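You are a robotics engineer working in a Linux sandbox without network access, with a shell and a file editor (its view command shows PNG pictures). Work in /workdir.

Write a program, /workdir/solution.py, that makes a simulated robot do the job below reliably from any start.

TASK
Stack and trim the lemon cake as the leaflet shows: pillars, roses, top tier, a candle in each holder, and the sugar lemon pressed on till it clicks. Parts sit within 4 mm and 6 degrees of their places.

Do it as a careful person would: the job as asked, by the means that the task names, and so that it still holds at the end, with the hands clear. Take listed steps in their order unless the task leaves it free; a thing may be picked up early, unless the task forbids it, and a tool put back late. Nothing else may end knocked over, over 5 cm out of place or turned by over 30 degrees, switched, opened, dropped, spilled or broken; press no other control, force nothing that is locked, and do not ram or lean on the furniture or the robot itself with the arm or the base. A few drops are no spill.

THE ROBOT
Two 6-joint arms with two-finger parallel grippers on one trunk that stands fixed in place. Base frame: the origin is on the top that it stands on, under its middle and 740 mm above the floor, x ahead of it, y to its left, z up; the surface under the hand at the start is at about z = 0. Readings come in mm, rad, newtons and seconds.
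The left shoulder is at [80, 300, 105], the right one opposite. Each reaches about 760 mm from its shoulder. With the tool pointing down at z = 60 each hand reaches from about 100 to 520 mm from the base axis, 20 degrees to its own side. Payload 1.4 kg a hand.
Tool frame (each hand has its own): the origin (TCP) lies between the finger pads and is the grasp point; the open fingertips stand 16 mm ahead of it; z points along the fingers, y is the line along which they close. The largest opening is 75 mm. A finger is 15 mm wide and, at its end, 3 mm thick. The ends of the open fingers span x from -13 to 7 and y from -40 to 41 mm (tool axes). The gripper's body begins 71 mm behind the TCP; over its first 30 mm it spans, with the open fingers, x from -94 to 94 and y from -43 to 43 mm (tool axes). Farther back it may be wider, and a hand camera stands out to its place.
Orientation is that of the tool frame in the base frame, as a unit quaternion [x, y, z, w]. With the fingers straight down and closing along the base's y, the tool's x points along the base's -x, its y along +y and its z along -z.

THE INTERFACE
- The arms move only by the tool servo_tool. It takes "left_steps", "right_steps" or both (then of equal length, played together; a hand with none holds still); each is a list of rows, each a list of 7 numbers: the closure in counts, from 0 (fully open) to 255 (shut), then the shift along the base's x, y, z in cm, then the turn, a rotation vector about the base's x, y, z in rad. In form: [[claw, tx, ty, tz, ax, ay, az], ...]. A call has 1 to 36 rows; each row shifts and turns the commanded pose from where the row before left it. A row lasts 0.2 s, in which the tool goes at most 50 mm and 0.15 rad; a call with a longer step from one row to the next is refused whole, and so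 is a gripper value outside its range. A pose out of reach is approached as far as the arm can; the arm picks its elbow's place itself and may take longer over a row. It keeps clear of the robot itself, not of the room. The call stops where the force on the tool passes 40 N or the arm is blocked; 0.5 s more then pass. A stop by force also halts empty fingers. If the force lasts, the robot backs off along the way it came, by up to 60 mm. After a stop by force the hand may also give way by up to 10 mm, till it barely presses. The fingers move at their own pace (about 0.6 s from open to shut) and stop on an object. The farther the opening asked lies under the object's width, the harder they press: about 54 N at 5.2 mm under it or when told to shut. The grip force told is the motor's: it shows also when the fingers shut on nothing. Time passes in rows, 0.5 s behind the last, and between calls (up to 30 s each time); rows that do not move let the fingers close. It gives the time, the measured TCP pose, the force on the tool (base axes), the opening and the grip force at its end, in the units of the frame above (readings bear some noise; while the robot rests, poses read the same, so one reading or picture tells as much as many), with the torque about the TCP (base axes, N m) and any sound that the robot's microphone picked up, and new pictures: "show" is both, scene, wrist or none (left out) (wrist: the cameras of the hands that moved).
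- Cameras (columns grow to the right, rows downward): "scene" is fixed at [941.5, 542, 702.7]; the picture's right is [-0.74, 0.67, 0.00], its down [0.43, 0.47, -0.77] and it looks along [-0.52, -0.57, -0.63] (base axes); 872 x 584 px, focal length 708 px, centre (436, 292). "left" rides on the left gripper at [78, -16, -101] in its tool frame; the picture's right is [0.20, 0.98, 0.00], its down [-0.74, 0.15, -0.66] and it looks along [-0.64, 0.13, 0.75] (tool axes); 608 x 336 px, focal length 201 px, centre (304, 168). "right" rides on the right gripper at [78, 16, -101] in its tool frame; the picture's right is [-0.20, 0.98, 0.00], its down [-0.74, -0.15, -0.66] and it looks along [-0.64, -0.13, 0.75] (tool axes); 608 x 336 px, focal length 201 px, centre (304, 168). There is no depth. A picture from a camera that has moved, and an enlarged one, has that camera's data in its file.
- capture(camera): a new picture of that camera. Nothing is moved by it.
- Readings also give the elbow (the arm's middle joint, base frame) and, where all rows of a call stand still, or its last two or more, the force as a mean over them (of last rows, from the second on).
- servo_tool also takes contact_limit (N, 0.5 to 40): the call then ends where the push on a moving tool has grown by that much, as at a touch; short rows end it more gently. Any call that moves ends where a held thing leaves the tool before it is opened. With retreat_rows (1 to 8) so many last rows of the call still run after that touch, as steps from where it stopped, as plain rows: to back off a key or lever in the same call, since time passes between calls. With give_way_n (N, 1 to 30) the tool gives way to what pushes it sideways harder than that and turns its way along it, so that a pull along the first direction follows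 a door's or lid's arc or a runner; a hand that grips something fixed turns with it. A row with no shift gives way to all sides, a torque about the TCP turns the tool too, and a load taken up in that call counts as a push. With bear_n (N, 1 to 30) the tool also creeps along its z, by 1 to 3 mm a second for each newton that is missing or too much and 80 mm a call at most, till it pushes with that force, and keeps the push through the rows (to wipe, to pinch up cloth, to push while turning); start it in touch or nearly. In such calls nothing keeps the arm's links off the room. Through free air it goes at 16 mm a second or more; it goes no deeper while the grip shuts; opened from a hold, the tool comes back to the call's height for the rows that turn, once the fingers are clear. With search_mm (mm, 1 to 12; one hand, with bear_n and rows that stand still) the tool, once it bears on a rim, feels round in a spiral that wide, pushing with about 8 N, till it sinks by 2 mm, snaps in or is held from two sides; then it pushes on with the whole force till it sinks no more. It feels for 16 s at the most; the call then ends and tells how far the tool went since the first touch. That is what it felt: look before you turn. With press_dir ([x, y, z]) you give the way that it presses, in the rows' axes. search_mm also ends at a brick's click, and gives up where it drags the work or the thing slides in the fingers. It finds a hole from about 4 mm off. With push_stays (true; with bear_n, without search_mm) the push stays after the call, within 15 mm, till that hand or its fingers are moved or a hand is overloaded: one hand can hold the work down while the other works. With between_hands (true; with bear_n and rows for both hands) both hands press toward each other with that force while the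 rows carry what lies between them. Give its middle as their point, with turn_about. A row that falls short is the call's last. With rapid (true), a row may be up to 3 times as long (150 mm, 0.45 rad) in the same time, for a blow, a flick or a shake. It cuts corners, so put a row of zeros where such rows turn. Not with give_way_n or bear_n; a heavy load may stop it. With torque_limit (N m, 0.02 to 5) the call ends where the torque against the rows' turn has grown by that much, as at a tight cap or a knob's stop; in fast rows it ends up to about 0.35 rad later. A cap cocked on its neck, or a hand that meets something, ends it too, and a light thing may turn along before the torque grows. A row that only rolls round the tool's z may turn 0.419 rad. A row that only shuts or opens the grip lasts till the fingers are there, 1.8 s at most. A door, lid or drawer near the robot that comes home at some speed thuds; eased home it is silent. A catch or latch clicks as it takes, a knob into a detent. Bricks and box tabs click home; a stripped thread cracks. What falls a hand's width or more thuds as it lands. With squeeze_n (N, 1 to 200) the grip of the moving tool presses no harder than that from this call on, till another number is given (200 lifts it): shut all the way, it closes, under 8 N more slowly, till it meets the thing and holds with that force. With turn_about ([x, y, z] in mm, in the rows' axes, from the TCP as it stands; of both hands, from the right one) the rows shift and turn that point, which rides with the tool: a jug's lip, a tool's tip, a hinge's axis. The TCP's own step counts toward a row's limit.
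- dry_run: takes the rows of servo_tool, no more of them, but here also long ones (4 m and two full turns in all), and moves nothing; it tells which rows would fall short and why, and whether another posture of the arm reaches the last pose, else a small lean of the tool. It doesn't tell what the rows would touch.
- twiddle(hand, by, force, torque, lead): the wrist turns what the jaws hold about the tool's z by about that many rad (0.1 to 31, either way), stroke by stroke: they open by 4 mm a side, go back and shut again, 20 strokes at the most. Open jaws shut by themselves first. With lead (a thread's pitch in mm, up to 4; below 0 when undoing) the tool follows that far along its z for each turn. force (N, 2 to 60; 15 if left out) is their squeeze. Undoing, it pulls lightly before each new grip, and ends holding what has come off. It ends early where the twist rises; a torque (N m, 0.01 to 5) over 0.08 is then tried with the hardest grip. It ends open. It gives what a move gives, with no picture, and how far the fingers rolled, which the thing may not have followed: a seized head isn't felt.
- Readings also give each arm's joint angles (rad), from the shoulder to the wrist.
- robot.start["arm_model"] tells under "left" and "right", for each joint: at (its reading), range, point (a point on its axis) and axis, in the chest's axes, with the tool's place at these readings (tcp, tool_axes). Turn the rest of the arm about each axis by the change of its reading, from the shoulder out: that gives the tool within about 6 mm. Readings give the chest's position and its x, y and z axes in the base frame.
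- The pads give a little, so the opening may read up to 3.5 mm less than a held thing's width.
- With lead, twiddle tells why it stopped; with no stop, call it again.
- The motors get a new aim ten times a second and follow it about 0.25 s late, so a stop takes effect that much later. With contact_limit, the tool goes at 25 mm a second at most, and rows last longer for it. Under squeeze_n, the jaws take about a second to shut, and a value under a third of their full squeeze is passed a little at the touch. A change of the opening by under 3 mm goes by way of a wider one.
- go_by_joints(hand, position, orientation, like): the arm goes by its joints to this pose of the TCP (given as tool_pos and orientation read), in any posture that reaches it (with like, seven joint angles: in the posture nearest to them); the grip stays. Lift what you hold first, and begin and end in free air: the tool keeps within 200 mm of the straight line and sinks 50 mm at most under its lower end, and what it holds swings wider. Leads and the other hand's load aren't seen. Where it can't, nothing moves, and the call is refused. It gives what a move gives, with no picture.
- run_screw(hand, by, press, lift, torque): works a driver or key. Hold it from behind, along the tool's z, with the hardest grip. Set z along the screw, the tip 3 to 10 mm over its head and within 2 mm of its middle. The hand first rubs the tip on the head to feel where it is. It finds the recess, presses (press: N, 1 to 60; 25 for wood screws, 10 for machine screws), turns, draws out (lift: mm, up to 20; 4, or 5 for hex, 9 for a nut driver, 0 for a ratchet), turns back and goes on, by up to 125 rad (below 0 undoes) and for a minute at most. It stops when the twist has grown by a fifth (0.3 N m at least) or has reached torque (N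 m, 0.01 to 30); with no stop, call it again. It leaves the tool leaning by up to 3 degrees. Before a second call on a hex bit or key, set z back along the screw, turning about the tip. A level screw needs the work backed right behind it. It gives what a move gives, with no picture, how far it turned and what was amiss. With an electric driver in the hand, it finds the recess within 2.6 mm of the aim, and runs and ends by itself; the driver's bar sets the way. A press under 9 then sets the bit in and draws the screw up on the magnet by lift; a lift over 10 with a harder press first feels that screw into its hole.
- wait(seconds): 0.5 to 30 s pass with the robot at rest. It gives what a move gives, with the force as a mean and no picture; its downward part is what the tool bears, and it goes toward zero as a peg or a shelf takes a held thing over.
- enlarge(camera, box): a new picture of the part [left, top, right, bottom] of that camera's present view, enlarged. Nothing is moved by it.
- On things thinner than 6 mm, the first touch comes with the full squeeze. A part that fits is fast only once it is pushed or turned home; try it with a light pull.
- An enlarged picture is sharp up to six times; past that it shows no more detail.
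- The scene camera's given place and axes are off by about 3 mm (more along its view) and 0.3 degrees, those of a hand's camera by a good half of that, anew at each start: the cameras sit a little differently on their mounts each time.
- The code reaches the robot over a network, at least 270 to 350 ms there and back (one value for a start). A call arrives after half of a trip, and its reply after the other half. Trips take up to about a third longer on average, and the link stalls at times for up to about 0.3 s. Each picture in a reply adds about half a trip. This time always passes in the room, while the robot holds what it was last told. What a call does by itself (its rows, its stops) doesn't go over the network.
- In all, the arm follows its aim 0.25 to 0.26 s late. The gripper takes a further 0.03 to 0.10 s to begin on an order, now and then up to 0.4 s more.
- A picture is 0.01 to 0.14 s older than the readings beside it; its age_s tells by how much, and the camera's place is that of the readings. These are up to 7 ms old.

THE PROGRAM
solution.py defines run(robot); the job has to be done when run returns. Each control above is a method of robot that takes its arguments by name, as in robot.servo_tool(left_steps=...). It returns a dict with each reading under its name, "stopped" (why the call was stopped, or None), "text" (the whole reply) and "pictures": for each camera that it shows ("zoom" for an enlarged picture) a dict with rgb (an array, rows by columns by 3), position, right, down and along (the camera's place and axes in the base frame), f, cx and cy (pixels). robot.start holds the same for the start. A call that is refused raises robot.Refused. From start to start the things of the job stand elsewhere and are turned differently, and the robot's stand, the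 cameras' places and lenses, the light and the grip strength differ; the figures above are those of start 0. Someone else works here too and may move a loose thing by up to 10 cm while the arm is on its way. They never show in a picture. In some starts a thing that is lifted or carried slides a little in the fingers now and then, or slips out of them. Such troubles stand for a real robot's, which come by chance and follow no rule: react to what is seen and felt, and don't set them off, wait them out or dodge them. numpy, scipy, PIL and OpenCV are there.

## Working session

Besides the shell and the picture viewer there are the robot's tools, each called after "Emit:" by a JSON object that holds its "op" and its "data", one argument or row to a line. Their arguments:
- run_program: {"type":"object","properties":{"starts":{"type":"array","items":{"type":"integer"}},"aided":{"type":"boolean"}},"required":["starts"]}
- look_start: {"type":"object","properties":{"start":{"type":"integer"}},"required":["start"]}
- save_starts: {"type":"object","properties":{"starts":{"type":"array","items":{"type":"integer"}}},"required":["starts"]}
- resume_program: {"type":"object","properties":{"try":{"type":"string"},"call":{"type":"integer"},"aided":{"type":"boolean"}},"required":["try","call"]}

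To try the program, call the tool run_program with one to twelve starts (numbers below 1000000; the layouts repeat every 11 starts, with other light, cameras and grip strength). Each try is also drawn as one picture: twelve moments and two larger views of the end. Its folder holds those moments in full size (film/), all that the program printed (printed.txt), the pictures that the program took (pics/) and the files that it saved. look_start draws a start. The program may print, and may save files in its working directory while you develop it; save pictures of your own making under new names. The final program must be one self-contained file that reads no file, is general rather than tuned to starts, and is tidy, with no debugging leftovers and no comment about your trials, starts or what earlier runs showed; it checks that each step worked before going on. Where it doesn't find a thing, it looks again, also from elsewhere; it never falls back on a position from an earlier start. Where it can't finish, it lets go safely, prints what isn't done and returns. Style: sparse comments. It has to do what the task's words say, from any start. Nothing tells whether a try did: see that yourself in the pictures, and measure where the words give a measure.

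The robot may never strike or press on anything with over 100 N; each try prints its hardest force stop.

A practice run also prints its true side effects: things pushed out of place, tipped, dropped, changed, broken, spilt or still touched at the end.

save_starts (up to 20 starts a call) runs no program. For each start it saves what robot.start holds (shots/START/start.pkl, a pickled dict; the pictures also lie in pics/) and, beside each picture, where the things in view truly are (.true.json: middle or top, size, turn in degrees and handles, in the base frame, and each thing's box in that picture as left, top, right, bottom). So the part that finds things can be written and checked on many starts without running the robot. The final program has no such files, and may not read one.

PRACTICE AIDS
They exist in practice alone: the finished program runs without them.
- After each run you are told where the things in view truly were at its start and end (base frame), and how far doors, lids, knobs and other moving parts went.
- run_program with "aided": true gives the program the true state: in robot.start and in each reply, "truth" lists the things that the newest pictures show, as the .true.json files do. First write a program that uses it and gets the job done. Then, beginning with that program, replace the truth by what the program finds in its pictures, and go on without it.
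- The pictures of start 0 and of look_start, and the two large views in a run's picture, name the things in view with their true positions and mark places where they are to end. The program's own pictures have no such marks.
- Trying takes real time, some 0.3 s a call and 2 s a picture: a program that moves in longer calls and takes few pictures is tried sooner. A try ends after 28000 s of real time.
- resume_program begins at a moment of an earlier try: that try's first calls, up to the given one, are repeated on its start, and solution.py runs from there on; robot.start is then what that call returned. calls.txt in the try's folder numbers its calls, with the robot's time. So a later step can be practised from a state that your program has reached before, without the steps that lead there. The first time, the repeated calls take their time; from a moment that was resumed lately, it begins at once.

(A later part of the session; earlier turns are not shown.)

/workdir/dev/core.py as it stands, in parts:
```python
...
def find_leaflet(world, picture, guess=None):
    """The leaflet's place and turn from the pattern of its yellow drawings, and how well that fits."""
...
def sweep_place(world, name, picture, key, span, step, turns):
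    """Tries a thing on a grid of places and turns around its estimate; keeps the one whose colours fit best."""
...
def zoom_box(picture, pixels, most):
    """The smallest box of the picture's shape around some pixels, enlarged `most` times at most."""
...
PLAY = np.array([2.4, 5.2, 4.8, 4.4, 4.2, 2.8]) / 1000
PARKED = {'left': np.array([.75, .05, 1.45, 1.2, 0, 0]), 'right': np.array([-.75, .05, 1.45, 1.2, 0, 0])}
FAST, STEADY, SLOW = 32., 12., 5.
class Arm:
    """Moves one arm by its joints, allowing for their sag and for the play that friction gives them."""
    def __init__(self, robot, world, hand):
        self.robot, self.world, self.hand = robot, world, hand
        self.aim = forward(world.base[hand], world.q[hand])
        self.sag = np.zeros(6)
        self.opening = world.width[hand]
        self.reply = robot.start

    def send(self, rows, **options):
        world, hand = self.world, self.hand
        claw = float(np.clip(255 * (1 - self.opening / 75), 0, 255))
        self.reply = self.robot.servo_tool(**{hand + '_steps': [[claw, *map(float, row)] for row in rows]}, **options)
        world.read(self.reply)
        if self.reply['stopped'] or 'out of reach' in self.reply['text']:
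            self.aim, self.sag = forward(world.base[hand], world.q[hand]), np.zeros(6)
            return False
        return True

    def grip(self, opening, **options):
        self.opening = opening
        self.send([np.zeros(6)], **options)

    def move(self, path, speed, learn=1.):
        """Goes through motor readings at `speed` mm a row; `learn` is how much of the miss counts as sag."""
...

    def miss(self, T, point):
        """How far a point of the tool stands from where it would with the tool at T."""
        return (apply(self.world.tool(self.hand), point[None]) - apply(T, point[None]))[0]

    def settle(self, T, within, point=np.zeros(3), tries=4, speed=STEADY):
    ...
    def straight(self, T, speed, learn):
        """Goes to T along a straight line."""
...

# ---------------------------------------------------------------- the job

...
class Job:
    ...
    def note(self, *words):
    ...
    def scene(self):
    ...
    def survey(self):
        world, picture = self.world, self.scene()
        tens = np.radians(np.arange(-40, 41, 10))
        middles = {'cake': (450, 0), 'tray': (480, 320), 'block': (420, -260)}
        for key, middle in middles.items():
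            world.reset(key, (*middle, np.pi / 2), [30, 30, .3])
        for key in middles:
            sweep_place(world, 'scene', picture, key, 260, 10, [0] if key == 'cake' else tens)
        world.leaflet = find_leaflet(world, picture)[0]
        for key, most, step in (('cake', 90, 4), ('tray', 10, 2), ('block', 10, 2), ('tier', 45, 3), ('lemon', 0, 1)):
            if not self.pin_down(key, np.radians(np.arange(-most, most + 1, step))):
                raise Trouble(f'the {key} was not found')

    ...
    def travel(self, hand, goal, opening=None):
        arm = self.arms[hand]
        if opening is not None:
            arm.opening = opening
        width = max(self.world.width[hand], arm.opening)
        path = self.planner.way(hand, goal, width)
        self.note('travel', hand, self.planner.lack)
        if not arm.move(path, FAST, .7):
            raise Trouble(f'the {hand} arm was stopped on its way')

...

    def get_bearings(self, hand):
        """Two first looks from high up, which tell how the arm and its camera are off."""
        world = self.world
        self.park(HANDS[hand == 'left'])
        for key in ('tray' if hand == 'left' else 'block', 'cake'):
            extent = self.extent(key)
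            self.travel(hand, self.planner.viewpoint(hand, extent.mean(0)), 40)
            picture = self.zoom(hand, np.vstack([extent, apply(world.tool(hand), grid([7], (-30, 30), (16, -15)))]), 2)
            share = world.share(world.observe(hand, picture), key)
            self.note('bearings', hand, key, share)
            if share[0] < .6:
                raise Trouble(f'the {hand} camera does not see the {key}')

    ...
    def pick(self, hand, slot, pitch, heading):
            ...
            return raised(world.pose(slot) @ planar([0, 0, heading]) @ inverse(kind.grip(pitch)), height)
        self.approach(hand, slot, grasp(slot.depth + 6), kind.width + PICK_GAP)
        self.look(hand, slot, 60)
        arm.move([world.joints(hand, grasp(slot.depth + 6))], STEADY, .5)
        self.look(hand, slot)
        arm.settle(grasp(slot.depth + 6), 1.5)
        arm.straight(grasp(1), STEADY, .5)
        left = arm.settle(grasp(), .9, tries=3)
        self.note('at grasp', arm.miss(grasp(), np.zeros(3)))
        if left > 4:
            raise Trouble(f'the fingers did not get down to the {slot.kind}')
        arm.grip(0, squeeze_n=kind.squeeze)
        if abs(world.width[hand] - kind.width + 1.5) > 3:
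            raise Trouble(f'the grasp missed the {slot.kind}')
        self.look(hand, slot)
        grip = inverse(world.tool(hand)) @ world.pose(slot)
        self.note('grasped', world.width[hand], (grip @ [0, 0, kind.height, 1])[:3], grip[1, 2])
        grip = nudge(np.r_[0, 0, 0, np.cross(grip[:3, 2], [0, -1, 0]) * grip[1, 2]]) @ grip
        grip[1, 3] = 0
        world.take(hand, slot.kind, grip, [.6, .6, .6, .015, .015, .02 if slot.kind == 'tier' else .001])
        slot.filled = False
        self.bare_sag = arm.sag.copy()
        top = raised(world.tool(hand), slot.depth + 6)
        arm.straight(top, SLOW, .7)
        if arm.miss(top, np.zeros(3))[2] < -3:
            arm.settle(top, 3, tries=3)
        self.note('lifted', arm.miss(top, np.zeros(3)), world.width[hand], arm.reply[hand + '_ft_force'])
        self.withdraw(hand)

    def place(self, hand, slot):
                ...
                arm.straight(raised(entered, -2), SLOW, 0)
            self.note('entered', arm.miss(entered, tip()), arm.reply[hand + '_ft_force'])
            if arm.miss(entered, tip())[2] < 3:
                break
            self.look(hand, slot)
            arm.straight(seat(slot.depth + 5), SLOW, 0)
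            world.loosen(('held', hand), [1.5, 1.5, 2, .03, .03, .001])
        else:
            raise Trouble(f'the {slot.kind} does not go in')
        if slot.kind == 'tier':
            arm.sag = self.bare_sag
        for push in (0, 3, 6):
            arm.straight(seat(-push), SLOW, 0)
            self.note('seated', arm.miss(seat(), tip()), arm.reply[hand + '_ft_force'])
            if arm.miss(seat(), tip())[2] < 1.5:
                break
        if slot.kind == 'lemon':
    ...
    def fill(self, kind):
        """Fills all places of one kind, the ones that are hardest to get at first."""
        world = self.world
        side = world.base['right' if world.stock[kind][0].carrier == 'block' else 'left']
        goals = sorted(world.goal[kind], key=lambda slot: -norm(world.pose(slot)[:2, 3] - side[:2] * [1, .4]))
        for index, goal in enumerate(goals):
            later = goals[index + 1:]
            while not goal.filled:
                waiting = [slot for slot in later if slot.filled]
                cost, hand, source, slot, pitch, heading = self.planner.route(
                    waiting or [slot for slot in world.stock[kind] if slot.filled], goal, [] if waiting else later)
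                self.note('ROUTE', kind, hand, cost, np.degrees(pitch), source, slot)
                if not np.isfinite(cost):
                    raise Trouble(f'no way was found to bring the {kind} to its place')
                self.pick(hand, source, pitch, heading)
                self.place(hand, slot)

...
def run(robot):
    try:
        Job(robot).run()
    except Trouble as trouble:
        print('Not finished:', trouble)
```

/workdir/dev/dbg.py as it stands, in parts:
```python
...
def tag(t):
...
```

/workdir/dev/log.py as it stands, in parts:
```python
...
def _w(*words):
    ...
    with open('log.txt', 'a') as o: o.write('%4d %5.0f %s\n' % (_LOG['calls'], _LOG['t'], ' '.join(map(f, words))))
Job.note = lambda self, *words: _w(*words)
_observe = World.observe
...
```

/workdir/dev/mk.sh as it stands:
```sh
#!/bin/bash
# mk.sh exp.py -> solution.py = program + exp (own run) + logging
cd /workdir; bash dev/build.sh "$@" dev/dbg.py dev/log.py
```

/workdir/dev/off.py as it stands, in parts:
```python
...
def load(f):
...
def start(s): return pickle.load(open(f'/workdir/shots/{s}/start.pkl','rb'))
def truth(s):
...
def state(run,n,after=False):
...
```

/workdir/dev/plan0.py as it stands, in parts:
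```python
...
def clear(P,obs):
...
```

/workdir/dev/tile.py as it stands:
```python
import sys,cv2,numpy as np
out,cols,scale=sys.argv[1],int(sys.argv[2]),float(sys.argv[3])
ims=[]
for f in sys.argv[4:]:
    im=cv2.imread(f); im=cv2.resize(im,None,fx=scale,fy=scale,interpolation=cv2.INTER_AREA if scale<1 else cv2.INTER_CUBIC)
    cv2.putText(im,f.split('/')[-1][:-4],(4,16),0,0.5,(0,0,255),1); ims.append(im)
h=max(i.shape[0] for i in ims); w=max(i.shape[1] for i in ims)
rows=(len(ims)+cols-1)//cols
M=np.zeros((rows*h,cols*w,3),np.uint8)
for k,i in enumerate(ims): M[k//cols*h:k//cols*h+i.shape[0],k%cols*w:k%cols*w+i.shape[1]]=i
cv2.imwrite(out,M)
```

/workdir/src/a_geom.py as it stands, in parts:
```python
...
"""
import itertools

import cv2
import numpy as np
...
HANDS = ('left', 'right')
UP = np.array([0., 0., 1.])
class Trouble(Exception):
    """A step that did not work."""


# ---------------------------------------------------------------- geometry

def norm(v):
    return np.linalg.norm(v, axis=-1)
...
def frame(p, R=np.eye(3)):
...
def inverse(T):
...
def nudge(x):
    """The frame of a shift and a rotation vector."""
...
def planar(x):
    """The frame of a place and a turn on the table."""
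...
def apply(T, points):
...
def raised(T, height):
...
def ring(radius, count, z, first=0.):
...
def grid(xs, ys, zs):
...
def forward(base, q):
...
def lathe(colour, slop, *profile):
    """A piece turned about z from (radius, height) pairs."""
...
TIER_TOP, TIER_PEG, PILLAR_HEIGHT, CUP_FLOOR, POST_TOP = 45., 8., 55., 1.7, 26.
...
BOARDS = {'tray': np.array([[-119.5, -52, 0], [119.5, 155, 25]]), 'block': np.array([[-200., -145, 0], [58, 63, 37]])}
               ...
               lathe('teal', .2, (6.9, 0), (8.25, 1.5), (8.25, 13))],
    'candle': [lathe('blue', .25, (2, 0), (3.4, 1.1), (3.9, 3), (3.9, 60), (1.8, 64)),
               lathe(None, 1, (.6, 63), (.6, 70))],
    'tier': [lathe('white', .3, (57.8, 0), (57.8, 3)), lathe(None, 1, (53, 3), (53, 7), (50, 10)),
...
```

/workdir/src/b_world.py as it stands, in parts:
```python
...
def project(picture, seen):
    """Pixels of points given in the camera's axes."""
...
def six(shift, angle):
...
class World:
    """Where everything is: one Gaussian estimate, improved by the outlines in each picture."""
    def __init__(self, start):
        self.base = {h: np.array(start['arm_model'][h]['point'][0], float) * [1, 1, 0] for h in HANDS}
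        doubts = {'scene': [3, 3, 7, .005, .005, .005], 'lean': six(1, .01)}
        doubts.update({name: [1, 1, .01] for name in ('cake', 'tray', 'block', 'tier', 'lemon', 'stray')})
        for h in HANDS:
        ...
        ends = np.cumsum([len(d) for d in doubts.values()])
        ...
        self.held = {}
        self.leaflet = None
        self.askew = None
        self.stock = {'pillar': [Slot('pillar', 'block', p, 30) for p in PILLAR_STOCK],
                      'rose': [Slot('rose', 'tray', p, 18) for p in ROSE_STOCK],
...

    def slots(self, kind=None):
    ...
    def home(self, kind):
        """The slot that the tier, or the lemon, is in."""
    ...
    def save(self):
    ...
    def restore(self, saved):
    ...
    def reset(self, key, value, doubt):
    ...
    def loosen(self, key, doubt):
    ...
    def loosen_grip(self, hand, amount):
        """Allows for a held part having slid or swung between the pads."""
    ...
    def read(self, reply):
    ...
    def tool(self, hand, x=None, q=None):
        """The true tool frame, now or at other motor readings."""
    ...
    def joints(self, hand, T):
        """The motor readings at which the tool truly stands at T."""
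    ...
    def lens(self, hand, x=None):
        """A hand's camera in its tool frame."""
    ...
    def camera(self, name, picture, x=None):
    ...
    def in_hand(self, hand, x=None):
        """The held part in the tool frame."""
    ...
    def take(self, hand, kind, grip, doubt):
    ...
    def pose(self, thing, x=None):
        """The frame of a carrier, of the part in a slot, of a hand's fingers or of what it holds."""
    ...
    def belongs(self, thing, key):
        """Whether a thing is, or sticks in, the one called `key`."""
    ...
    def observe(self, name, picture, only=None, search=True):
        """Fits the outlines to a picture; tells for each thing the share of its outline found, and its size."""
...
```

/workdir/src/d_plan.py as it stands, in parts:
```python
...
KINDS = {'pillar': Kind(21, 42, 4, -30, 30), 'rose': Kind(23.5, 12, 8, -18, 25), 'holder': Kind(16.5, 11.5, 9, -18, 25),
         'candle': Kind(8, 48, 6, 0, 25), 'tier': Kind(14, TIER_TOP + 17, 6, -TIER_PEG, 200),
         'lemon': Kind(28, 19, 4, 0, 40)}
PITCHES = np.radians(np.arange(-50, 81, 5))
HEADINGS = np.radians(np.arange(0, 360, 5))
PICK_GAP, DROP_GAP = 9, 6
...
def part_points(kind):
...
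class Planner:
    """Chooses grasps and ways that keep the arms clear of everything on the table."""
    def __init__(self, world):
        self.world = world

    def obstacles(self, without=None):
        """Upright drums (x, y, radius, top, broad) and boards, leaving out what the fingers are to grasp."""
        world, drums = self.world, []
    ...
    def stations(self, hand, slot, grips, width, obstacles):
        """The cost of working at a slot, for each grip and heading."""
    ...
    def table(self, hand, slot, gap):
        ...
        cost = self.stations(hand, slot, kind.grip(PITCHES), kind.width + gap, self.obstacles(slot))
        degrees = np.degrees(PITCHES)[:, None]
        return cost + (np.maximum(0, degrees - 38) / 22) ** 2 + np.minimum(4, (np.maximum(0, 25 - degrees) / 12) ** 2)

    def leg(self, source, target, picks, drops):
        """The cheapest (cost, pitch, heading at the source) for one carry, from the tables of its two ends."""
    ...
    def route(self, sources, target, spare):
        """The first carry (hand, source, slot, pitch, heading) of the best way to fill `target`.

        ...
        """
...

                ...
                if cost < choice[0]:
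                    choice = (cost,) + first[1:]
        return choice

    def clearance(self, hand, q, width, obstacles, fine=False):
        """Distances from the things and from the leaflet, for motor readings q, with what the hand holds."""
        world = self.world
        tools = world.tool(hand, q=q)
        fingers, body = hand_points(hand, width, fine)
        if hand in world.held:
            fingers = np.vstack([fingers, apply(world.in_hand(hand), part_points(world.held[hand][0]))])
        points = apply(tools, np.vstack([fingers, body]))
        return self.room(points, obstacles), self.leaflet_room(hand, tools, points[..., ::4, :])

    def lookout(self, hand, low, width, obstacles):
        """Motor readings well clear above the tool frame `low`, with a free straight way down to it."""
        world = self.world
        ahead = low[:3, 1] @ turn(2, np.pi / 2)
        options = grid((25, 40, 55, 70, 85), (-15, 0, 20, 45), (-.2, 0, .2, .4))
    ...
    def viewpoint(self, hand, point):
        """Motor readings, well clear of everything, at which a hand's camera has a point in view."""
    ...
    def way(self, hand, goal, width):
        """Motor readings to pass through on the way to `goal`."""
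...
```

```bash
cd /workdir && python - <<'EOF'
p='src/e_job.py'; s=open(p).read()
def rep(a,b,n=1):
    global s
    assert s.count(a)==n,(a,s.count(a)); s=s.replace(a,b)
s=s[:s.index("# ---------------------------------------------------------------- the job")].rstrip()+'\n'
rep("""        self.reply = robot.start

""","""        self.clicked = False

""")
rep("""        self.reply = self.robot.servo_tool(**{hand + '_steps': [[claw, *map(float, row)] for row in rows]}, **options)
        world.read(self.reply)
        if self.reply['stopped'] or 'out of reach' in self.reply['text']:
            self.aim, self.sag = forward(world.base[hand], world.q[hand]), np.zeros(6)
            return False
        return True
""","""        reply = self.robot.servo_tool(**{hand + '_steps': [[claw, *map(float, row)] for row in rows]}, **options)
        self.reply = reply  # dev
        world.read(reply)
        self.clicked |= bool(re.search('heard:.*(snap|click)', reply['text']))
        done = not reply['stopped'] and 'out of reach' not in reply['text']
        if not done:
            self.aim, self.sag = forward(world.base[hand], world.q[hand]), np.zeros(6)
        if hand in world.held and self.opening == 0 and world.width[hand] < .6 * KINDS[world.held[hand][0]].width:
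            world.lost = world.pose(('held', hand))
            raise Trouble(f'the {world.held.pop(hand)[0]} slipped out of the fingers')
        return done
""")
open(p,'w').write(s)
p='src/a_geom.py'; s=open(p).read()
rep("import itertools\n","import itertools\nimport re\n")
rep('''    """A step that did not work."""
''','''    """A step that did not work."""


class Changed(Trouble):
    """A thing has moved and was found again, so the step has to be planned anew."""
''')
open(p,'w').write(s)
p='src/b_world.py'; s=open(p).read()
rep("""        self.leaflet = None
        self.askew = None
""","""        self.leaflet = self.askew = self.lost = None
""")
open(p,'w').write(s)
p='src/d_plan.py'; s=open(p).read()
rep("""        self.world = world

    def obstacles""","""        self.world = world
        self.failures = []

    def obstacles""")
rep("""        degrees = np.degrees(PITCHES)[:, None]
""","""        degrees = np.degrees(PITCHES)[:, None]
        for pitch in (failure[2] for failure in self.failures if failure[:2] == (hand, slot)):
            cost += 2 + 6 * np.exp(-((PITCHES[:, None] - pitch) / .15) ** 2)
""")
open(p,'w').write(s)
EOF
mv src/e_job.py src/e_arm.py
cat > src/f_sight.py <<'EOF'


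# ---------------------------------------------------------------- looking

class Sight:
    """Takes the pictures that keep the estimate right."""

    def __init__(self, robot, world):
        self.robot, self.world = robot, world
        self.wide = dict(robot.start['pictures'])
        self.leaflet_fit = 0

    def capture(self, name):
        self.wide[name] = self.robot.capture(camera=name)['pictures'][name]
        return self.wide[name]

    def zoom(self, name, points, most):
        pixels = project(self.wide[name], apply(inverse(self.world.camera(name, self.wide[name])), points))
        return self.robot.enlarge(camera=name, box=zoom_box(self.wide[name], pixels, most))['pictures']['zoom']

    def extent(self, key):
        if key in BOARDS:
            return apply(self.world.pose(key), grid(*(BOARDS[key] + [[-15, -15, 0], [15, 15, 50]]).T))
        radius, height = {'cake': (115, 130), 'tier': (75, 85), 'lemon': (60, 40)}[key]
        return apply(self.world.pose(key), np.vstack([ring(radius, 8, 0), ring(radius / 2, 8, height)]))

    def follow_leaflet(self, picture):
        place, fit = find_leaflet(self.world, picture)
        note('leaflet', place, fit)  # dev
        if fit > .85 * self.leaflet_fit:
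            self.world.leaflet, self.leaflet_fit = place, max(fit, self.leaflet_fit)

    def sweep(self, name, picture, key, span):
        turns = np.radians(np.arange(-40, 41, 10)) if key in BOARDS else [0]
        sweep_place(self.world, name, picture, key, span, 10, turns)

    def pin_down(self, name, key):
        """Refines a roughly known place in an enlarged picture; tells whether the thing is there."""
        world = self.world
        most, step = {'cake': (90, 4), 'tier': (45, 3), 'lemon': (0, 1)}.get(key, (10, 2))
        picture = self.zoom(name, self.extent(key), 5)
        sweep_place(world, name, picture, key, 15, 3, np.radians(np.arange(-most, most + 1, step)))
        sweep_place(world, name, picture, key, 3, 1, np.radians(np.arange(-2, 3)) if most else [0])
        world.reset(key, world.x[world.at[key]].copy(), [30, 30, .3 if most else .01])
        share, amount = world.share(world.observe(name, picture, key, False), key)
        note('pin', name, key, share, amount, world.x[world.at[key]])  # dev
        return share > .6 and amount > 25

    def find(self, name, key):
        """Searches a camera's view for a thing that may have been moved; tells whether it was found."""
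        saved = self.world.save()
        self.sweep(name, self.capture(name), key, 130)
        if self.pin_down(name, key):
            return True
        self.world.restore(saved)
        return False

    def moved(self):
        """The loose things that the scene camera does not see where they should be."""
        world, picture = self.world, self.capture('scene')
        self.follow_leaflet(picture)
        saved = world.save()
        seen = world.observe('scene', picture, search=False)
        world.restore(saved)
        keys = ['cake', 'tray', 'block'] + [kind for kind in ('tier', 'lemon') if world.stock[kind][0].filled]
        shares = {key: world.share(seen, key) for key in keys}
        note('check', ' '.join('%s %.2f/%d' % (key, *v) for key, v in shares.items()))  # dev
        return [key for key, (share, amount) in shares.items() if share < .45 and amount > 10]

    def look(self, hand, slot, radius=45):
        """Improves the estimate from a hand's view of a slot, and of the part that it holds."""
        world, T = self.world, self.world.pose(slot)
        around = ring(95 if slot.kind == 'tier' else radius, 8, -PILLAR_HEIGHT if slot in world.goal['tier'] else 0)
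        points = [apply(T, np.vstack([around, (KINDS[slot.kind].height + 10) * UP])),
                  apply(world.tool(hand), grid([7], (-22, 22), (16, -10)))]
        picture = self.zoom(hand, np.vstack(points), 3.2)
        key = slot.kind if slot.filled and slot.kind in world.at else slot.carrier
        key = 'cake' if world.belongs(slot, 'cake') else key
        saved = world.save()
        for doubt in (0, 2, 5):
            world.restore(saved)
            world.loosen(('wobble', hand), six(doubt, .003 * doubt))
            world.loosen(key, np.array([1, 1, .01]) * doubt)
            prior = world.save()
            seen = world.observe(hand, picture)
            share, amount = world.share(seen, key)
            note('look', hand, share, amount, *world.share(seen, ('held', hand)), *world.share(seen, slot))  # dev
            if share > .6 or amount < 25:
                if hand in world.held:
                    self.watch_grip(hand, slot, picture, prior, world.share(seen, ('held', hand)))
                return
        world.restore(saved)
        raise Trouble(f'the {key} is not seen where it should be')

    def watch_grip(self, hand, slot, picture, prior, found):
        """Tries whether a picture fits better if the held part has slid in the fingers."""
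        world, kind = self.world, KINDS[slot.kind]

        def axis():
            return apply(inverse(world.lens(hand)) @ world.in_hand(hand), np.outer([kind.tip, kind.height], UP))
        steady, before = world.save(), axis()
        for amount in (2, 6) if found[0] < .5 else (2,):
            world.restore(prior)
            world.loosen_grip(hand, amount)
            share, count = world.share(world.observe(hand, picture), ('held', hand))
            shift = (norm(np.cross(before, axis())) / norm(before)).max()
            note('grip', found[0], share, count, shift)  # dev
            if count > 12 and share > max(.55, found[0] + .04) and shift > 1:
                note('SLID', axis() - before)  # dev
                self.look_across(hand, slot)
                if norm(axis() - before).max() > 3:
                    raise Changed(f'the {slot.kind} slid in the fingers')
                return
        world.restore(steady)
        if found[0] < .35 and found[1] > 40:
            raise Trouble(f'the {slot.kind} is not seen in the fingers')

    def look_across(self, hand, slot, doubt=1.):
        """Adds the scene camera's view of a held part, which tells how far that is from the hand's camera."""
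        world, held = self.world, ('held', hand)
        points = [apply(world.pose(held), part_points(slot.kind)), apply(world.pose(slot), ring(45, 8, -20))]
        picture = self.zoom('scene', np.vstack(points), 6)
        saved = world.save()
        before = world.pose(held)  # dev
        world.loosen_grip(hand, doubt)
        seen = world.observe('scene', picture)
        share, amount = world.share(seen, held)
        note('ACROSS', share, amount, (world.pose(held) - before) @ [0, 0, KINDS[slot.kind].tip, 1])  # dev
        if share < .55 or amount < 12:
            world.restore(saved)

    def astray(self, slots):
        """Those of some filled slots whose parts the scene camera does not see sitting home."""
        world, bad = self.world, []
        picture = self.zoom('scene', np.vstack([apply(world.pose(slot), part_points(slot.kind)) for slot in world.slots()
                                                if slot.filled and world.belongs(slot, 'cake')]
                                               + [self.extent('cake')]), 6)
        saved = world.save()
        world.loosen('cake', [1, 1, .01])
        seen = world.observe('scene', picture)
        fitted = world.save()
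        for slot in slots:
            world.askew = slot
            world.reset('lean', 0, [.5, .5, 5, .04, .04, .001])
            share, amount = world.share(world.observe('scene', picture, slot), slot)
            lean = world.x[world.at['lean']]
            note('INSPECT', slot, *world.share(seen, slot), share, amount, lean[:3], np.degrees(lean[3:5]))  # dev
            world.askew = None
            world.restore(fitted)
        world.restore(saved)
        return bad
EOF
cat > src/g_job.py <<'EOF'


# ---------------------------------------------------------------- the job

class Errand:
    """One carry: a hand takes the part in `source`, at a pitch and heading, and brings it to `target`."""

    def __init__(self, hand, source, target, pitch, heading):
        self.hand, self.source, self.target, self.pitch, self.heading = hand, source, target, pitch, heading
        self.failures = 0


class Job:
    def __init__(self, robot):
        self.world = World(robot.start)
        self.planner, self.sight = Planner(self.world), Sight(robot, self.world)
        self.arms = {hand: Arm(robot, self.world, hand) for hand in HANDS}
        self.errand = self.bare_sag = None
        self.clear_at = {}

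    def travel(self, hand, goal, opening=None):
        arm = self.arms[hand]
        if opening is not None:
            arm.opening = opening
        path = self.planner.way(hand, goal, max(self.world.width[hand], arm.opening))
        note('travel', hand, self.planner.lack)  # dev
        if not arm.move(path, FAST, .7):
            raise Trouble(f'the {hand} arm was stopped on its way')

    def park(self, *hands):
        for hand in hands:
            if norm(self.world.q[hand] - PARKED[hand]) > .1:
                self.travel(hand, PARKED[hand])

    def view(self, hand, point, opening=None):
        self.park(HANDS[hand == 'left'])
        self.travel(hand, self.planner.viewpoint(hand, point), opening)

    def approach(self, hand, slot, low, opening=None):
        """Brings a hand to a lookout above the tool frame `low` and makes sure that all is as it was."""
        self.park(HANDS[hand == 'left'])
        width = self.world.width[hand] if opening is None else opening
        self.travel(hand, self.planner.lookout(hand, low, width, self.planner.obstacles(slot)), opening)
        if self.resurvey():
            raise Changed('something was moved')
        self.sight.look(hand, slot, 60)
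        self.clear_at[hand] = low[2, 3]

    def withdraw(self, hand, speed=STEADY):
        """Rises straight out from among the parts, then on to a lookout."""
        world, arm = self.world, self.arms[hand]
        rise = self.clear_at.pop(hand) - world.tool(hand)[2, 3]
        if rise > 2:
            top = raised(world.tool(hand), rise)
            arm.straight(top, speed, .7)
            if arm.miss(top)[2] < -3:
                arm.settle(top, 3, tries=3)
        goal = self.planner.lookout(hand, world.tool(hand), world.width[hand], self.planner.obstacles())
        arm.move([goal], STEADY, .7)

    def locate(self, key):
        """Finds a thing with the scene camera, then with the arms out of its way, then from the hands."""
        if self.sight.find('scene', key):
            return
        self.park(*HANDS)
        if self.sight.find('scene', key):
            return
        for hand in HANDS:
            self.view(hand, self.sight.extent(key).mean(0))
            if self.sight.find(hand, key):
                return
        raise Trouble(f'the {key} was not found')

    def survey(self):
        world, sight = self.world, self.sight
        picture = sight.capture('scene')
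        middles = {'cake': (450, 0), 'tray': (480, 320), 'block': (420, -260)}
        for key, middle in middles.items():
            world.reset(key, (*middle, np.pi / 2), [30, 30, .3])
        for key in middles:
            sight.sweep('scene', picture, key, 260)
        sight.follow_leaflet(picture)
        for key in (*middles, 'tier', 'lemon'):
            saved = world.save()
            if not sight.pin_down('scene', key):
                world.restore(saved)
                self.locate(key)

    def resurvey(self):
        """Finds again whatever has been moved; tells whether anything was."""
        moved = self.sight.moved()
        before = [self.world.pose(key) for key in moved]
        for key in moved:
            self.locate(key)
        return any(abs(inverse(T) @ self.world.pose(key) - np.eye(4)).max() > 2 for key, T in zip(moved, before))

    def get_bearings(self, hand):
        """Two looks from high up, which tell how the arm and its camera are off."""
        world, sight = self.world, self.sight
        for key in ('tray' if hand == 'left' else 'block', 'cake'):
            for _ in range(3):
                self.view(hand, sight.extent(key).mean(0), 40)
                self.resurvey()
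                saved = world.save()
                fingers = apply(world.tool(hand), grid([7], (-30, 30), (16, -15)))
                picture = sight.zoom(hand, np.vstack([sight.extent(key), fingers]), 2)
                share = world.share(world.observe(hand, picture), key)
                note('bearings', hand, key, share)  # dev
                if share[0] > .6:
                    break
                world.restore(saved)
            else:
                raise Trouble(f'the {hand} camera does not see the {key}')

    def pick(self, hand, slot, pitch, heading):
        world, arm, kind = self.world, self.arms[hand], KINDS[slot.kind]

        def grasp(height=0.):
            return raised(world.pose(slot) @ planar([0, 0, heading]) @ inverse(kind.grip(pitch)), height)
        self.approach(hand, slot, grasp(slot.depth + 6), kind.width + PICK_GAP)
        arm.move([world.joints(hand, grasp(slot.depth + 6))], STEADY, .5)
        self.sight.look(hand, slot)
        arm.settle(grasp(slot.depth + 6), 1.5)
        arm.straight(grasp(1), STEADY, .5)
        if arm.settle(grasp(), .9, tries=3) > 4:
            raise Trouble(f'the fingers did not get down to the {slot.kind}')
        note('at grasp', arm.miss(grasp()))  # dev
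        arm.grip(0, squeeze_n=kind.squeeze)
        if abs(world.width[hand] - kind.width + 1.5) > 3:
            raise Trouble(f'the grasp missed the {slot.kind}')
        if slot.kind in world.at:
            world.loosen(slot.kind, [1, 1, .005])
        self.sight.look(hand, slot)
        grip = inverse(world.tool(hand)) @ world.pose(slot)
        note('grasped', world.width[hand], (grip @ [0, 0, kind.height, 1])[:3], grip[1, 2])  # dev
        grip = nudge(np.r_[0, 0, 0, np.cross(grip[:3, 2], [0, -1, 0]) * grip[1, 2]]) @ grip
        grip[1, 3] = 0
        world.take(hand, slot.kind, grip, [.6, .6, .6, .015, .015, .02 if slot.kind == 'tier' else .001])
        slot.filled = False
        self.bare_sag = arm.sag.copy()
        self.clear_at[hand] = world.tool(hand)[2, 3] + slot.depth + 6
        self.withdraw(hand, SLOW)

    def place(self, hand, slot):
        world, arm, kind = self.world, self.arms[hand], KINDS[slot.kind]
        heading = self.planner.drop_heading(hand, slot)
        aside = np.zeros(3)

        def seat(height=0.):
            return frame(aside + height * UP) @ world.pose(slot) @ planar([0, 0, heading]) @ inverse(world.in_hand(hand))
        self.approach(hand, slot, seat(slot.depth + 6))
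        arm.move([world.joints(hand, seat(slot.depth + 9))], STEADY, .5)
        self.sight.look(hand, slot)
        if slot.kind in world.at:
            self.sight.look_across(hand, slot, .5)
        for ahead in (0, 0, 1.5, -1.5):
            aside[:] = ahead * np.cross(world.tool(hand)[:3, 1], UP)
            self.line_up(hand, slot, seat)
            if self.insert(hand, slot, seat):
                break
            arm.straight(seat(slot.depth + 6), SLOW, 0)
            world.loosen_grip(hand, .7)
            self.sight.look(hand, slot)
            self.sight.look_across(hand, slot)
        else:
            raise Trouble(f'the {slot.kind} does not go in')
        arm.grip(kind.width + DROP_GAP)
        del world.held[hand]
        slot.filled = True
        if slot.kind in world.at:
            world.reset(slot.kind, 0, [.6, .6, .015])
        self.clear_at[hand] = world.tool(hand)[2, 3] + slot.depth / 2 + 10
        self.withdraw(hand)

    def tip(self, hand):
        """The lower end of a held part, in the tool frame."""
        return (self.world.in_hand(hand) @ [0, 0, KINDS[self.world.held[hand][0]].tip, 1])[:3]

    def line_up(self, hand, slot, seat):
        arm = self.arms[hand]
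        for _ in range(4):
            arm.settle(seat(slot.depth + 3.5), .5, self.tip(hand), 3)
            self.sight.look(hand, slot)
            miss = arm.miss(seat(slot.depth + 3.5), self.tip(hand))
            note('hover', miss)  # dev
            if norm(miss[:2]) < .8 and abs(miss[2]) < 2:
                break

    def insert(self, hand, slot, seat):
        """Lowers a lined-up part gently; tells whether it went home."""
        arm = self.arms[hand]

        def short(height):
            return arm.miss(seat(height), self.tip(hand))[2]
        entered = slot.depth - 6
        arm.straight(seat(entered), SLOW, 0)
        if short(entered) > 2:
            arm.straight(seat(entered - 2), SLOW, 0)
        note('entered', arm.miss(seat(entered), self.tip(hand)), arm.reply[hand + '_ft_force'])  # dev
        if short(entered) > 3:
            self.sight.look(hand, slot)
            if short(entered) > 2.5:
                return False
        if slot.kind == 'tier':
            arm.sag = self.bare_sag.copy()
        snaps, arm.clicked = slot in self.world.goal['lemon'], False
        for push in range(0, 28 if snaps else 7, 3):
            clicked = arm.clicked
            arm.straight(seat(-push), SLOW, 0)
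            note('seated', push, arm.miss(seat(), self.tip(hand)), arm.reply[hand + '_ft_force'])  # dev
            if clicked if snaps else short(0) < 1.5:
                break
        if snaps:
            arm.straight(seat(), SLOW, 0)
        self.sight.look(hand, slot)
        note('home', short(0))  # dev
        return arm.clicked if snaps else short(0) < 3

    def carry(self, goal, later):
        """Brings a part to `goal`, or, on the way there, to one of the places that are filled `later`."""
        world = self.world
        if not world.held:
            waiting = [slot for slot in later if slot.filled]
            sources = waiting or [slot for slot in world.stock[goal.kind] if slot.filled]
            self.errand = None
            self.errand = Errand(*self.planner.route(sources, goal, [] if waiting else later))
            self.pick(self.errand.hand, self.errand.source, self.errand.pitch, self.errand.heading)
        errand = self.errand
        self.place(errand.hand, errand.target if errand.failures < 2 else errand.source)

    def recover(self, trouble):
        """Gets the hands clear after a step has failed, and looks over the table."""
        world, errand = self.world, self.errand
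        if errand and not isinstance(trouble, Changed):
            errand.failures += 1
            slot = errand.target if world.held else errand.source
            self.planner.failures.append((errand.hand, slot, errand.pitch))
        for hand, arm in self.arms.items():
            if hand not in world.held and arm.opening == 0:
                arm.grip(min(75, world.width[hand] + PICK_GAP))
            if hand in self.clear_at:
                self.withdraw(hand, SLOW)
        if not isinstance(trouble, Changed):
            self.park(*HANDS)
            self.resurvey()
        if world.lost is not None:  # dev
            note('LOST', world.lost[:3, 3])  # dev
            self.sight.zoom('scene', world.lost[:3, 3] * [1, 1, 0] + ring(150, 8, 30), 6)  # dev
            world.lost = None  # dev

    def fill(self, kind):
        """Fills all places of one kind, the ones that are hardest to get at first."""
        world = self.world
        side = world.base['right' if world.stock[kind][0].carrier == 'block' else 'left']
        goals = sorted(world.goal[kind], key=lambda slot: -norm(world.pose(slot)[:2, 3] - side[:2] * [1, .4]))
        for index, goal in enumerate(goals):
            trouble = None
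            for _ in range(10):
                if goal.filled or not (world.held or any(slot.filled for slot in world.stock[kind] + goals[index + 1:])):
                    break
                try:
                    if trouble:
                        self.recover(trouble)
                    trouble = None
                    self.carry(goal, goals[index + 1:])
                except Trouble as error:
                    note('TROUBLE', error)  # dev
                    trouble = error
            if trouble:
                self.recover(trouble)
            if world.held:
                raise Trouble(f'the {kind} could not be set down')
        self.park(*HANDS)
        self.sight.astray([slot for slot in world.slots() if slot.filled and world.belongs(slot, 'cake')])

    def run(self):
        for hand, arm in self.arms.items():
            up = raised(self.world.tool(hand), 90)
            arm.move([self.world.joints(hand, up), PARKED[hand]], FAST, .7)
        self.survey()
        for hand in HANDS:
            self.get_bearings(hand)
        for kind in self.world.goal:
            self.fill(kind)


def run(robot):
    try:
        Job(robot).run()
    except Trouble as trouble:
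        print('Not finished:', trouble)
EOF
python - <<'EOF'
def edit(p,*pairs):
    s=open(p).read()
    for a,b in pairs:
        assert s.count(a)==1,(a,s.count(a)); s=s.replace(a,b)
    open(p,'w').write(s)
edit('/workdir/src/e_arm.py',("def miss(self, T, point):","def miss(self, T, point=np.zeros(3)):"))
edit('/workdir/src/d_plan.py',("""                    choice = (cost,) + first[1:]
        return choice
""","""                    choice = (cost,) + first[1:]
        note('ROUTE', target.kind, choice[1], choice[0], np.degrees(choice[4]), *choice[2:4])  # dev
        if not np.isfinite(choice[0]):
            raise Trouble(f'no way was found to bring the {target.kind} to its place')
        return choice[1:]

    def drop_heading(self, hand, slot):
        \"\"\"The best turn, about its own axis, at which to set the held part into a slot.\"\"\"
        width = KINDS[slot.kind].width + DROP_GAP
        costs = self.stations(hand, slot, self.world.in_hand(hand)[None], width, self.obstacles())[0]
        if slot.kind == 'tier':
            costs[np.arange(len(costs)) % (len(costs) // 4) > 0] = np.inf
        note('place', costs.min())  # dev
        if not np.isfinite(costs.min()):
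            raise Trouble(f'there is no room to set the {slot.kind} down')
        return HEADINGS[costs.argmin()]
"""))
edit('/workdir/dev/log.py',("Job.note = lambda self, *words: _w(*words)","note = _w"))
EOF
cat > dev/build.sh <<'EOF'
#!/bin/bash
# build.sh            -> clean solution.py (lines marked '# dev' left out)
# build.sh extras...  -> solution.py with the dev lines and the extras ; dev/core.py always has the dev lines
cd /workdir; cat src/[a-z]_*.py > dev/core.py; printf '\n\ndef note(*words):\n    pass\n' >> dev/core.py
if [ $# = 0 ]; then cat src/[a-z]_*.py | grep -v '  # dev$' > solution.py; else cat dev/core.py "$@" > solution.py; fi
EOF
bash dev/mk.sh; python -c "import ast;ast.parse(open('solution.py').read())"; python -m pyflakes dev/core.py 2>&1 | head
```

```text
python3.13: No module named pyflakes
```

```bash
cd /workdir/dev && cat > tslide.py <<'EOF'
from off import *
import core, collections
log=[]; core.note=lambda *w: log.append(w)
class R: start=start(0)
def trial(run,n,slide=None):
    w,name,pic,args=state(run,n)
    if name not in w.held: return None
    kind=w.held[name][0]; S=Sight(R,w); S.look_across=lambda *a:None
    slot=w.goal[kind][0]
    if slide is not None:
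        c=np.array([0,0,6.]); D=frame(c)@nudge(np.array(slide,float))@frame(-c)
        w.held[name]=kind,inverse(w.lens(name))@D@w.lens(name)@w.held[name][1]
    prior=w.save(); seen=w.observe(name,pic); log.clear(); r='ok'
    try: S.watch_grip(name,slot,pic,prior,w.share(seen,('held',name)))
    except Trouble as e: r='chg' if isinstance(e,Changed) else 'unseen'
    if r=='ok' and any(l[0]=='SLID' for l in log): r='slid'
    tip=w.in_hand(name)@[0,0,KINDS[kind].tip,1]
    return kind,r,tip[:3],[l for l in log if l[0]=='grip']
if __name__=='__main__':
    C=collections.Counter(); t=time.time()
    for run,N in (('015_start5',234),('015_start4',149)):
        for n in range(10,N):
            a=trial(run,n)
            if a:
                C[a[:2]]+=1
                if a[1]!='ok': print(run,n,a[:2],np.array(a[3][-1][1:]))
    print(sorted(C.items()),time.time()-t)
EOF
python tslide.py
```

```text
015_start5 25 ('pillar', 'slid') [ 0.76  0.93 69.    1.45]
015_start5 33 ('pillar', 'slid') [ 0.8   0.94 68.    1.26]
015_start5 184 ('holder', 'slid') [ 0.68  0.78 32.    1.55]
015_start4 14 ('pillar', 'chg') [ 0.81  0.89 92.    1.05]
015_start4 86 ('holder', 'chg') [ 0.95  1.   19.    1.36]
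[(('candle', 'ok'), 37), (('holder', 'chg'), 1), (('holder', 'ok'), 52), (('holder', 'slid'), 1), (('lemon', 'ok'), 17), (('pillar', 'chg'), 1), (('pillar', 'ok'), 33), (('pillar', 'slid'), 2), (('rose', 'ok'), 45), (('tier', 'ok'), 8)] 60.2040228843689
```

```bash
cd /workdir/dev && cat > tcheck.py <<'EOF'
from off import *
import core
core.note=lambda *w: print('  ',*[tag(x) if isinstance(x,Slot) else '%.2f'%x if isinstance(x,float) else x for x in w])
class R: start=start(0)
for run in ('015_start2','015_start4','015_start5','015_start12'):
    w,name,pic,args=state(run,9,True); w.q={h:PARKED[h] for h in HANDS}
    S=Sight(R,w)
    for f in sorted(glob.glob(f'/workdir/runs/{run}/pics/*scene.png'))[1:]:
        S.capture=lambda n:load(f); t=time.time(); print(run,f[-13:],S.moved(),'%.1fs'%(time.time()-t))
EOF
python tcheck.py
```

```text
   leaflet [250.7  22.7   0. ] 0.90
   check cake 1.00/64 tray 0.81/270 block 1.00/182 tier 1.00/84 lemon 1.00/22
015_start2 004_scene.png [] 1.9s
   leaflet [250.7  22.7   0. ] 0.90
   check cake 1.00/64 tray 0.81/270 block 0.97/183 tier 0.15/84 lemon 1.00/22
015_start2 027_scene.png ['tier'] 1.4s
   leaflet [270.7    2.7    0.05] 0.91
   check cake 0.99/74 tray 0.83/286 block 0.99/187 tier 1.00/85 lemon 1.00/22
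015_start4 004_scene.png [] 1.5s
   leaflet [270.7    2.7    0.05] 0.91
   check cake 0.99/74 tray 0.83/286 block 1.00/187 tier 1.00/85 lemon 1.00/22
015_start4 025_scene.png [] 1.2s
   leaflet [282.7   -8.     0.07] 0.92
   check cake 0.99/71 tray 0.88/448 block 0.99/161 tier 0.88/72 lemon 0.90/21
015_start5 004_scene.png [] 1.1s
   leaflet [282.7   -8.     0.07] 0.92
   check cake 0.99/71 tray 0.88/448 block 1.00/161 tier 0.88/72 lemon 0.90/21
015_start5 025_scene.png [] 1.4s
   leaflet [293.3  -29.3   -0.16] 0.92
   check cake 1.00/64 tray 0.87/316 block 1.00/130 tier 0.88/74 lemon 0.94/16
015_start12 004_scene.png [] 1.5s
   leaflet [293.3  -29.3   -0.16] 0.93
   check cake 1.00/64 tray 0.87/316 block 1.00/130 tier 0.89/74 lemon 0.88/16
015_start12 025_scene.png [] 1.9s
```

```bash
cd /workdir/dev && sed -i 's/if share < .45 and amount > 10\]/if share < .55 and amount > 10]/' ../src/f_sight.py && bash mk.sh && cat > tslide2.py <<'EOF'
from tslide import *
L=open('/workdir/runs/015_start5/log.txt').read().split('\n'); firsts=[]
for i,l in enumerate(L):
    if ' place ' in l: firsts.append(int([m for m in L[i:] if ' obs ' in m][1].split()[3]))
for n in firsts[::3]+firsts[-1:]:
    ref=trial('015_start5',n); o='%d %s '%(n,ref[0])
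    for sl in ([2,0,2,0,0,0],[-4,0,-4,0,0,0],[3,0,-3,0,0,0],[0,0,0,0,.12,0],[0,0,0,0,-.25,0],[-8,0,-8,0,0,0]):
        a=trial('015_start5',n,sl); o+=' | %s %.1f'%(a[1],norm(a[2]-ref[2]))
    print(o)
EOF
python tslide2.py
```

```text
14 pillar  | chg 0.2 | chg 0.5 | chg 0.6 | chg 0.6 | chg 5.1 | chg 9.6
39 pillar  | chg 1.2 | chg 2.0 | chg 1.2 | chg 1.7 | chg 3.8 | chg 6.6
64 rose  | slid 0.7 | chg 0.9 | ok 3.8 | ok 3.6 | chg 0.6 | chg 7.8
90 rose  | chg 0.8 | chg 1.0 | ok 3.9 | ok 3.6 | chg 0.6 | chg 6.0
115 rose  | chg 1.7 | chg 1.9 | ok 3.9 | ok 3.4 | chg 1.2 | unseen 11.4
140 holder  | chg 0.7 | chg 0.9 | chg 1.2 | ok 3.6 | chg 0.4 | unseen 11.3
165 holder  | slid 0.4 | chg 0.2 | chg 0.5 | chg 0.2 | chg 0.2 | chg 21.5
190 candle  | ok 2.8 | ok 5.6 | chg 0.2 | ok 5.8 | chg 6.1 | ok 11.3
215 candle  | slid 1.1 | chg 3.0 | slid 1.4 | ok 5.7 | chg 5.3 | chg 6.7
223 lemon  | slid 0.7 | chg 1.0 | ok 3.7 | ok 2.1 | ok 4.7 | chg 4.4
```

```bash
cd /workdir && python dev/tile.py v/a.png 3 0.8 runs/015_start5/o{189,190,215,064,140,223}.jpg
```

```text
(no output)
```

View /workdir/v/a.png

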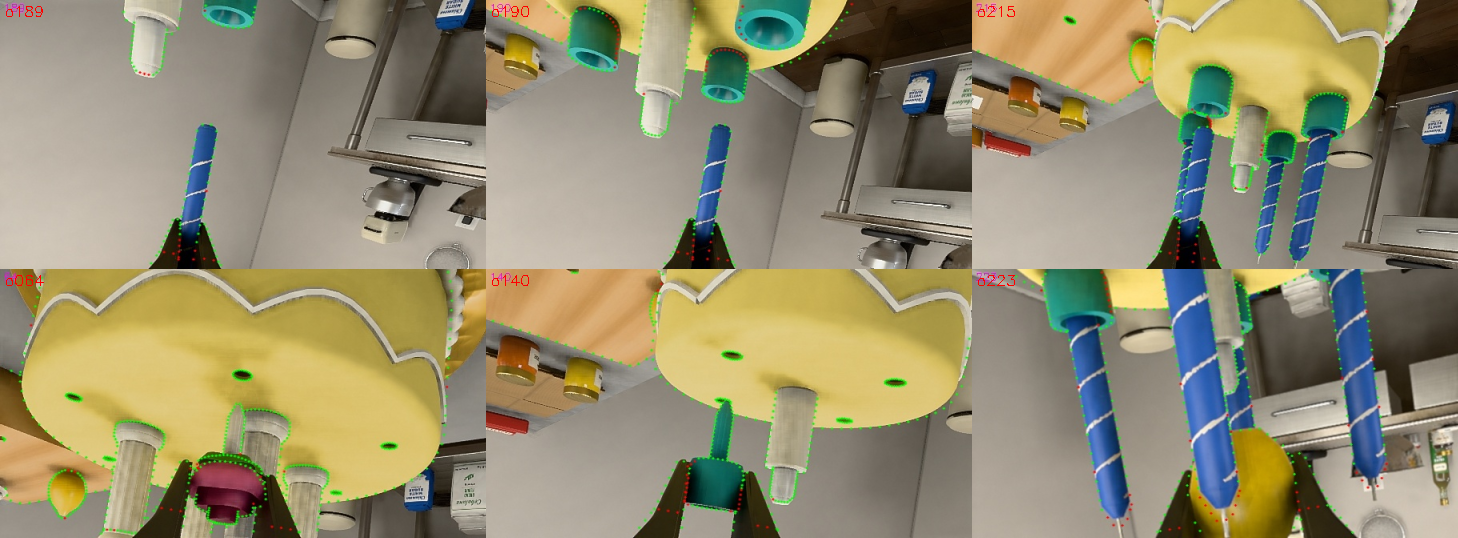

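```bash
cd /workdir/dev && python - <<'EOF'
p='/workdir/src/a_geom.py'; s=open(p).read()
a="""    'candle': [lathe('blue', .25, (2, 0), (3.4, 1.1), (3.9, 3), (3.9, 60), (1.8, 64)),
               lathe(None, 1, (.6, 63), (.6, 70))],"""
b="""    'candle': [lathe('blue', .25, (2, 0), (3.4, 1.1), (3.9, 3), (3.9, 5), (1, 9)),
               lathe('blue', .25, (1, 1), (3.9, 5), (3.9, 58), (1, 62)),
               lathe('blue', .4, (1, 54), (3.9, 58), (3.9, 60), (1.8, 64)), lathe(None, 1, (.6, 63), (.6, 70))],"""
assert a in s; open(p,'w').write(s.replace(a,b))
EOF
bash mk.sh; sed -i 's/for n in firsts\[::3\]+firsts\[-1:\]:/for n in firsts[-5:-1]:/' tslide2.py; python tslide2.py; cd ..
```

```text
190 candle  | slid 0.8 | chg 0.7 | ok 3.6 | ok 5.9 | chg 5.1 | chg 15.0
198 candle  | slid 0.3 | chg 2.5 | ok 3.6 | ok 5.8 | chg 3.7 | chg 7.0
207 candle  | slid 1.2 | chg 1.8 | ok 3.6 | ok 6.0 | chg 4.1 | chg 6.0
215 candle  | slid 0.2 | chg 3.3 | ok 3.6 | ok 5.8 | chg 3.7 | ok 11.1
```

```bash
cd /workdir/dev && cat > mock.py <<'EOF'
# ideal robot without pictures: checks the logic of Job
from off import *
import core
def pr(*w):
    if w[0] in ('ROUTE','TROUBLE','LOST','STRAY'): print(*[tag(x) if isinstance(x,Slot) else '%.1f'%x if isinstance(x,float) else x for x in w])
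core.note=pr
class Robot:
    class Refused(Exception): pass
    def __init__(s,n):
        s.start=start(n); s.r={k:v for k,v in s.start.items() if k!='pictures'}; s.calls=0; s.drop=None
    def servo_tool(s,**k):
        s.calls+=1
        for h in HANDS:
            for row in k.get(h+'_steps',[]):
                s.r[h+'_tool_pos']=np.array(s.r[h+'_tool_pos'])+10*np.array(row[1:4])
                s.r[h+'_orientation']=(Rotation.from_rotvec(row[4:])*Rotation.from_quat(s.r[h+'_orientation'])).as_quat()
                s.r[h+'_grip_width']=75*(1-row[0]/255) if row[0]<255 else KINDS[s.job.errand.source.kind].width-1.5
                if s.drop and s.drop(s,h): s.r[h+'_grip_width']=0
        return dict(s.r,stopped=None,text='heard: snap')
def job(n):
    R=Robot(n); J=R.job=Job(R); T=truth(n); w=J.world
    core.PLAY[:]=0
    def survey():
        for k in ('cake','tray','block'): w.reset(k,T[k],[1,1,.01])
        J.sight.follow_leaflet(R.start['pictures']['scene'])
    J.survey=survey; J.get_bearings=lambda h:None; S=J.sight
    S.look=S.look_across=S.zoom=lambda *a:None; S.moved=lambda:[]; S.astray=lambda s:[]
    return R,J
if __name__=='__main__':
    R,J=job(int(sys.argv[1])); t=time.time(); J.run(); print(R.calls,time.time()-t,[s.filled for k in J.world.goal.values() for s in k])
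EOF
python mock.py 4 | tail -32
cat > tin.py <<'EOF'
from off import *
import core
core.note=lambda *w: print('  ',*[tag(x) if isinstance(x,Slot) else '%.2f'%x if isinstance(x,float) else x for x in w])
class R: start=start(0)
w,name,pic,args=state('015_start5',1,True); w.askew=None
w.at['lean']=slice(len(w.x),len(w.x)+6); w.x=np.r_[w.x,np.zeros(6)]; w.P=np.pad(w.P,(0,6)); w.P[-6:,-6:]=np.eye(6)
S=Sight(R,w); S.zoom=lambda *a:pic; w.goal['pillar'][0].filled=True
S.astray([w.goal['pillar'][0]]); w.take('right','pillar',KINDS['pillar'].grip(np.array(.7)),six(1,.01)); S.look_across('right',w.goal['pillar'][1])
EOF
python tin.py
```

```text
ROUTE pillar right 0.4 40.0 pil@bl-27,-30 pil@ca28,-28
ROUTE pillar right 0.0 25.0 pil@bl27,-30 pil@ca-28,-28
ROUTE pillar right 1.1 45.0 pil@bl-27,30 pil@ca28,28
ROUTE pillar right 0.7 30.0 pil@bl27,30 pil@ca-28,28
ROUTE rose left 20.6 55.0 ros@tr70,25 ros@ca-34,60
ROUTE rose right 11.8 35.0 ros@ca-34,60 ros@ca-35,-60
ROUTE rose left 22.5 40.0 ros@tr-70,25 ros@ca35,60
ROUTE rose right 17.3 70.0 ros@ca35,60 ros@ca35,-60
ROUTE rose left 9.0 55.0 ros@tr70,-25 ros@ca-34,60
ROUTE rose right 0.2 35.0 ros@ca-34,60 ros@ca-70,0
ROUTE rose left 0.2 35.0 ros@tr0,25 ros@ca70,0
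ROUTE rose left 3.9 55.0 ros@tr-70,-25 ros@ca-34,60
ROUTE rose left 0.2 40.0 ros@tr0,-25 ros@ca35,60
ROUTE tier right 0.1 40.0 tie@bl-132,-40 tie@ca0,0
ROUTE holder left 6.5 45.0 hol@tr-82,78 hol@ti34,0
ROUTE holder right 1.0 45.0 hol@ti34,0 hol@ti0,-34
ROUTE holder left 6.4 45.0 hol@tr-27,78 hol@ti34,0
ROUTE holder right 0.9 45.0 hol@ti34,0 hol@ti-34,0
ROUTE holder left 0.7 45.0 hol@tr27,78 hol@ti34,0
ROUTE holder left 1.2 45.0 hol@tr82,78 hol@ti0,34
ROUTE candle left 3.0 60.0 can@tr-27,128 can@ti0,-34
ROUTE candle left 3.3 60.0 can@tr-82,128 can@ti-34,0
ROUTE candle left 1.4 50.0 can@tr27,128 can@ti34,0
ROUTE candle left 1.6 50.0 can@tr82,128 can@ti0,34
ROUTE lemon right 3.8 50.0 lem@bl3,-100 lem@ti0,0
370 98.46656966209412 [True, True, True, True, True, True, True, True, True, True, True, True, True, True, True, True, True, True, True, True]
   INSPECT pil@ca28,28 0.00 89.00 0.00 89.00 [-0.05  0.01  4.83] [0.93 0.47]
   ACROSS 0.00 0 [0. 0. 0. 0.]
```

```bash
cd /workdir && bash dev/mk.sh
```

```text
(no output)
```

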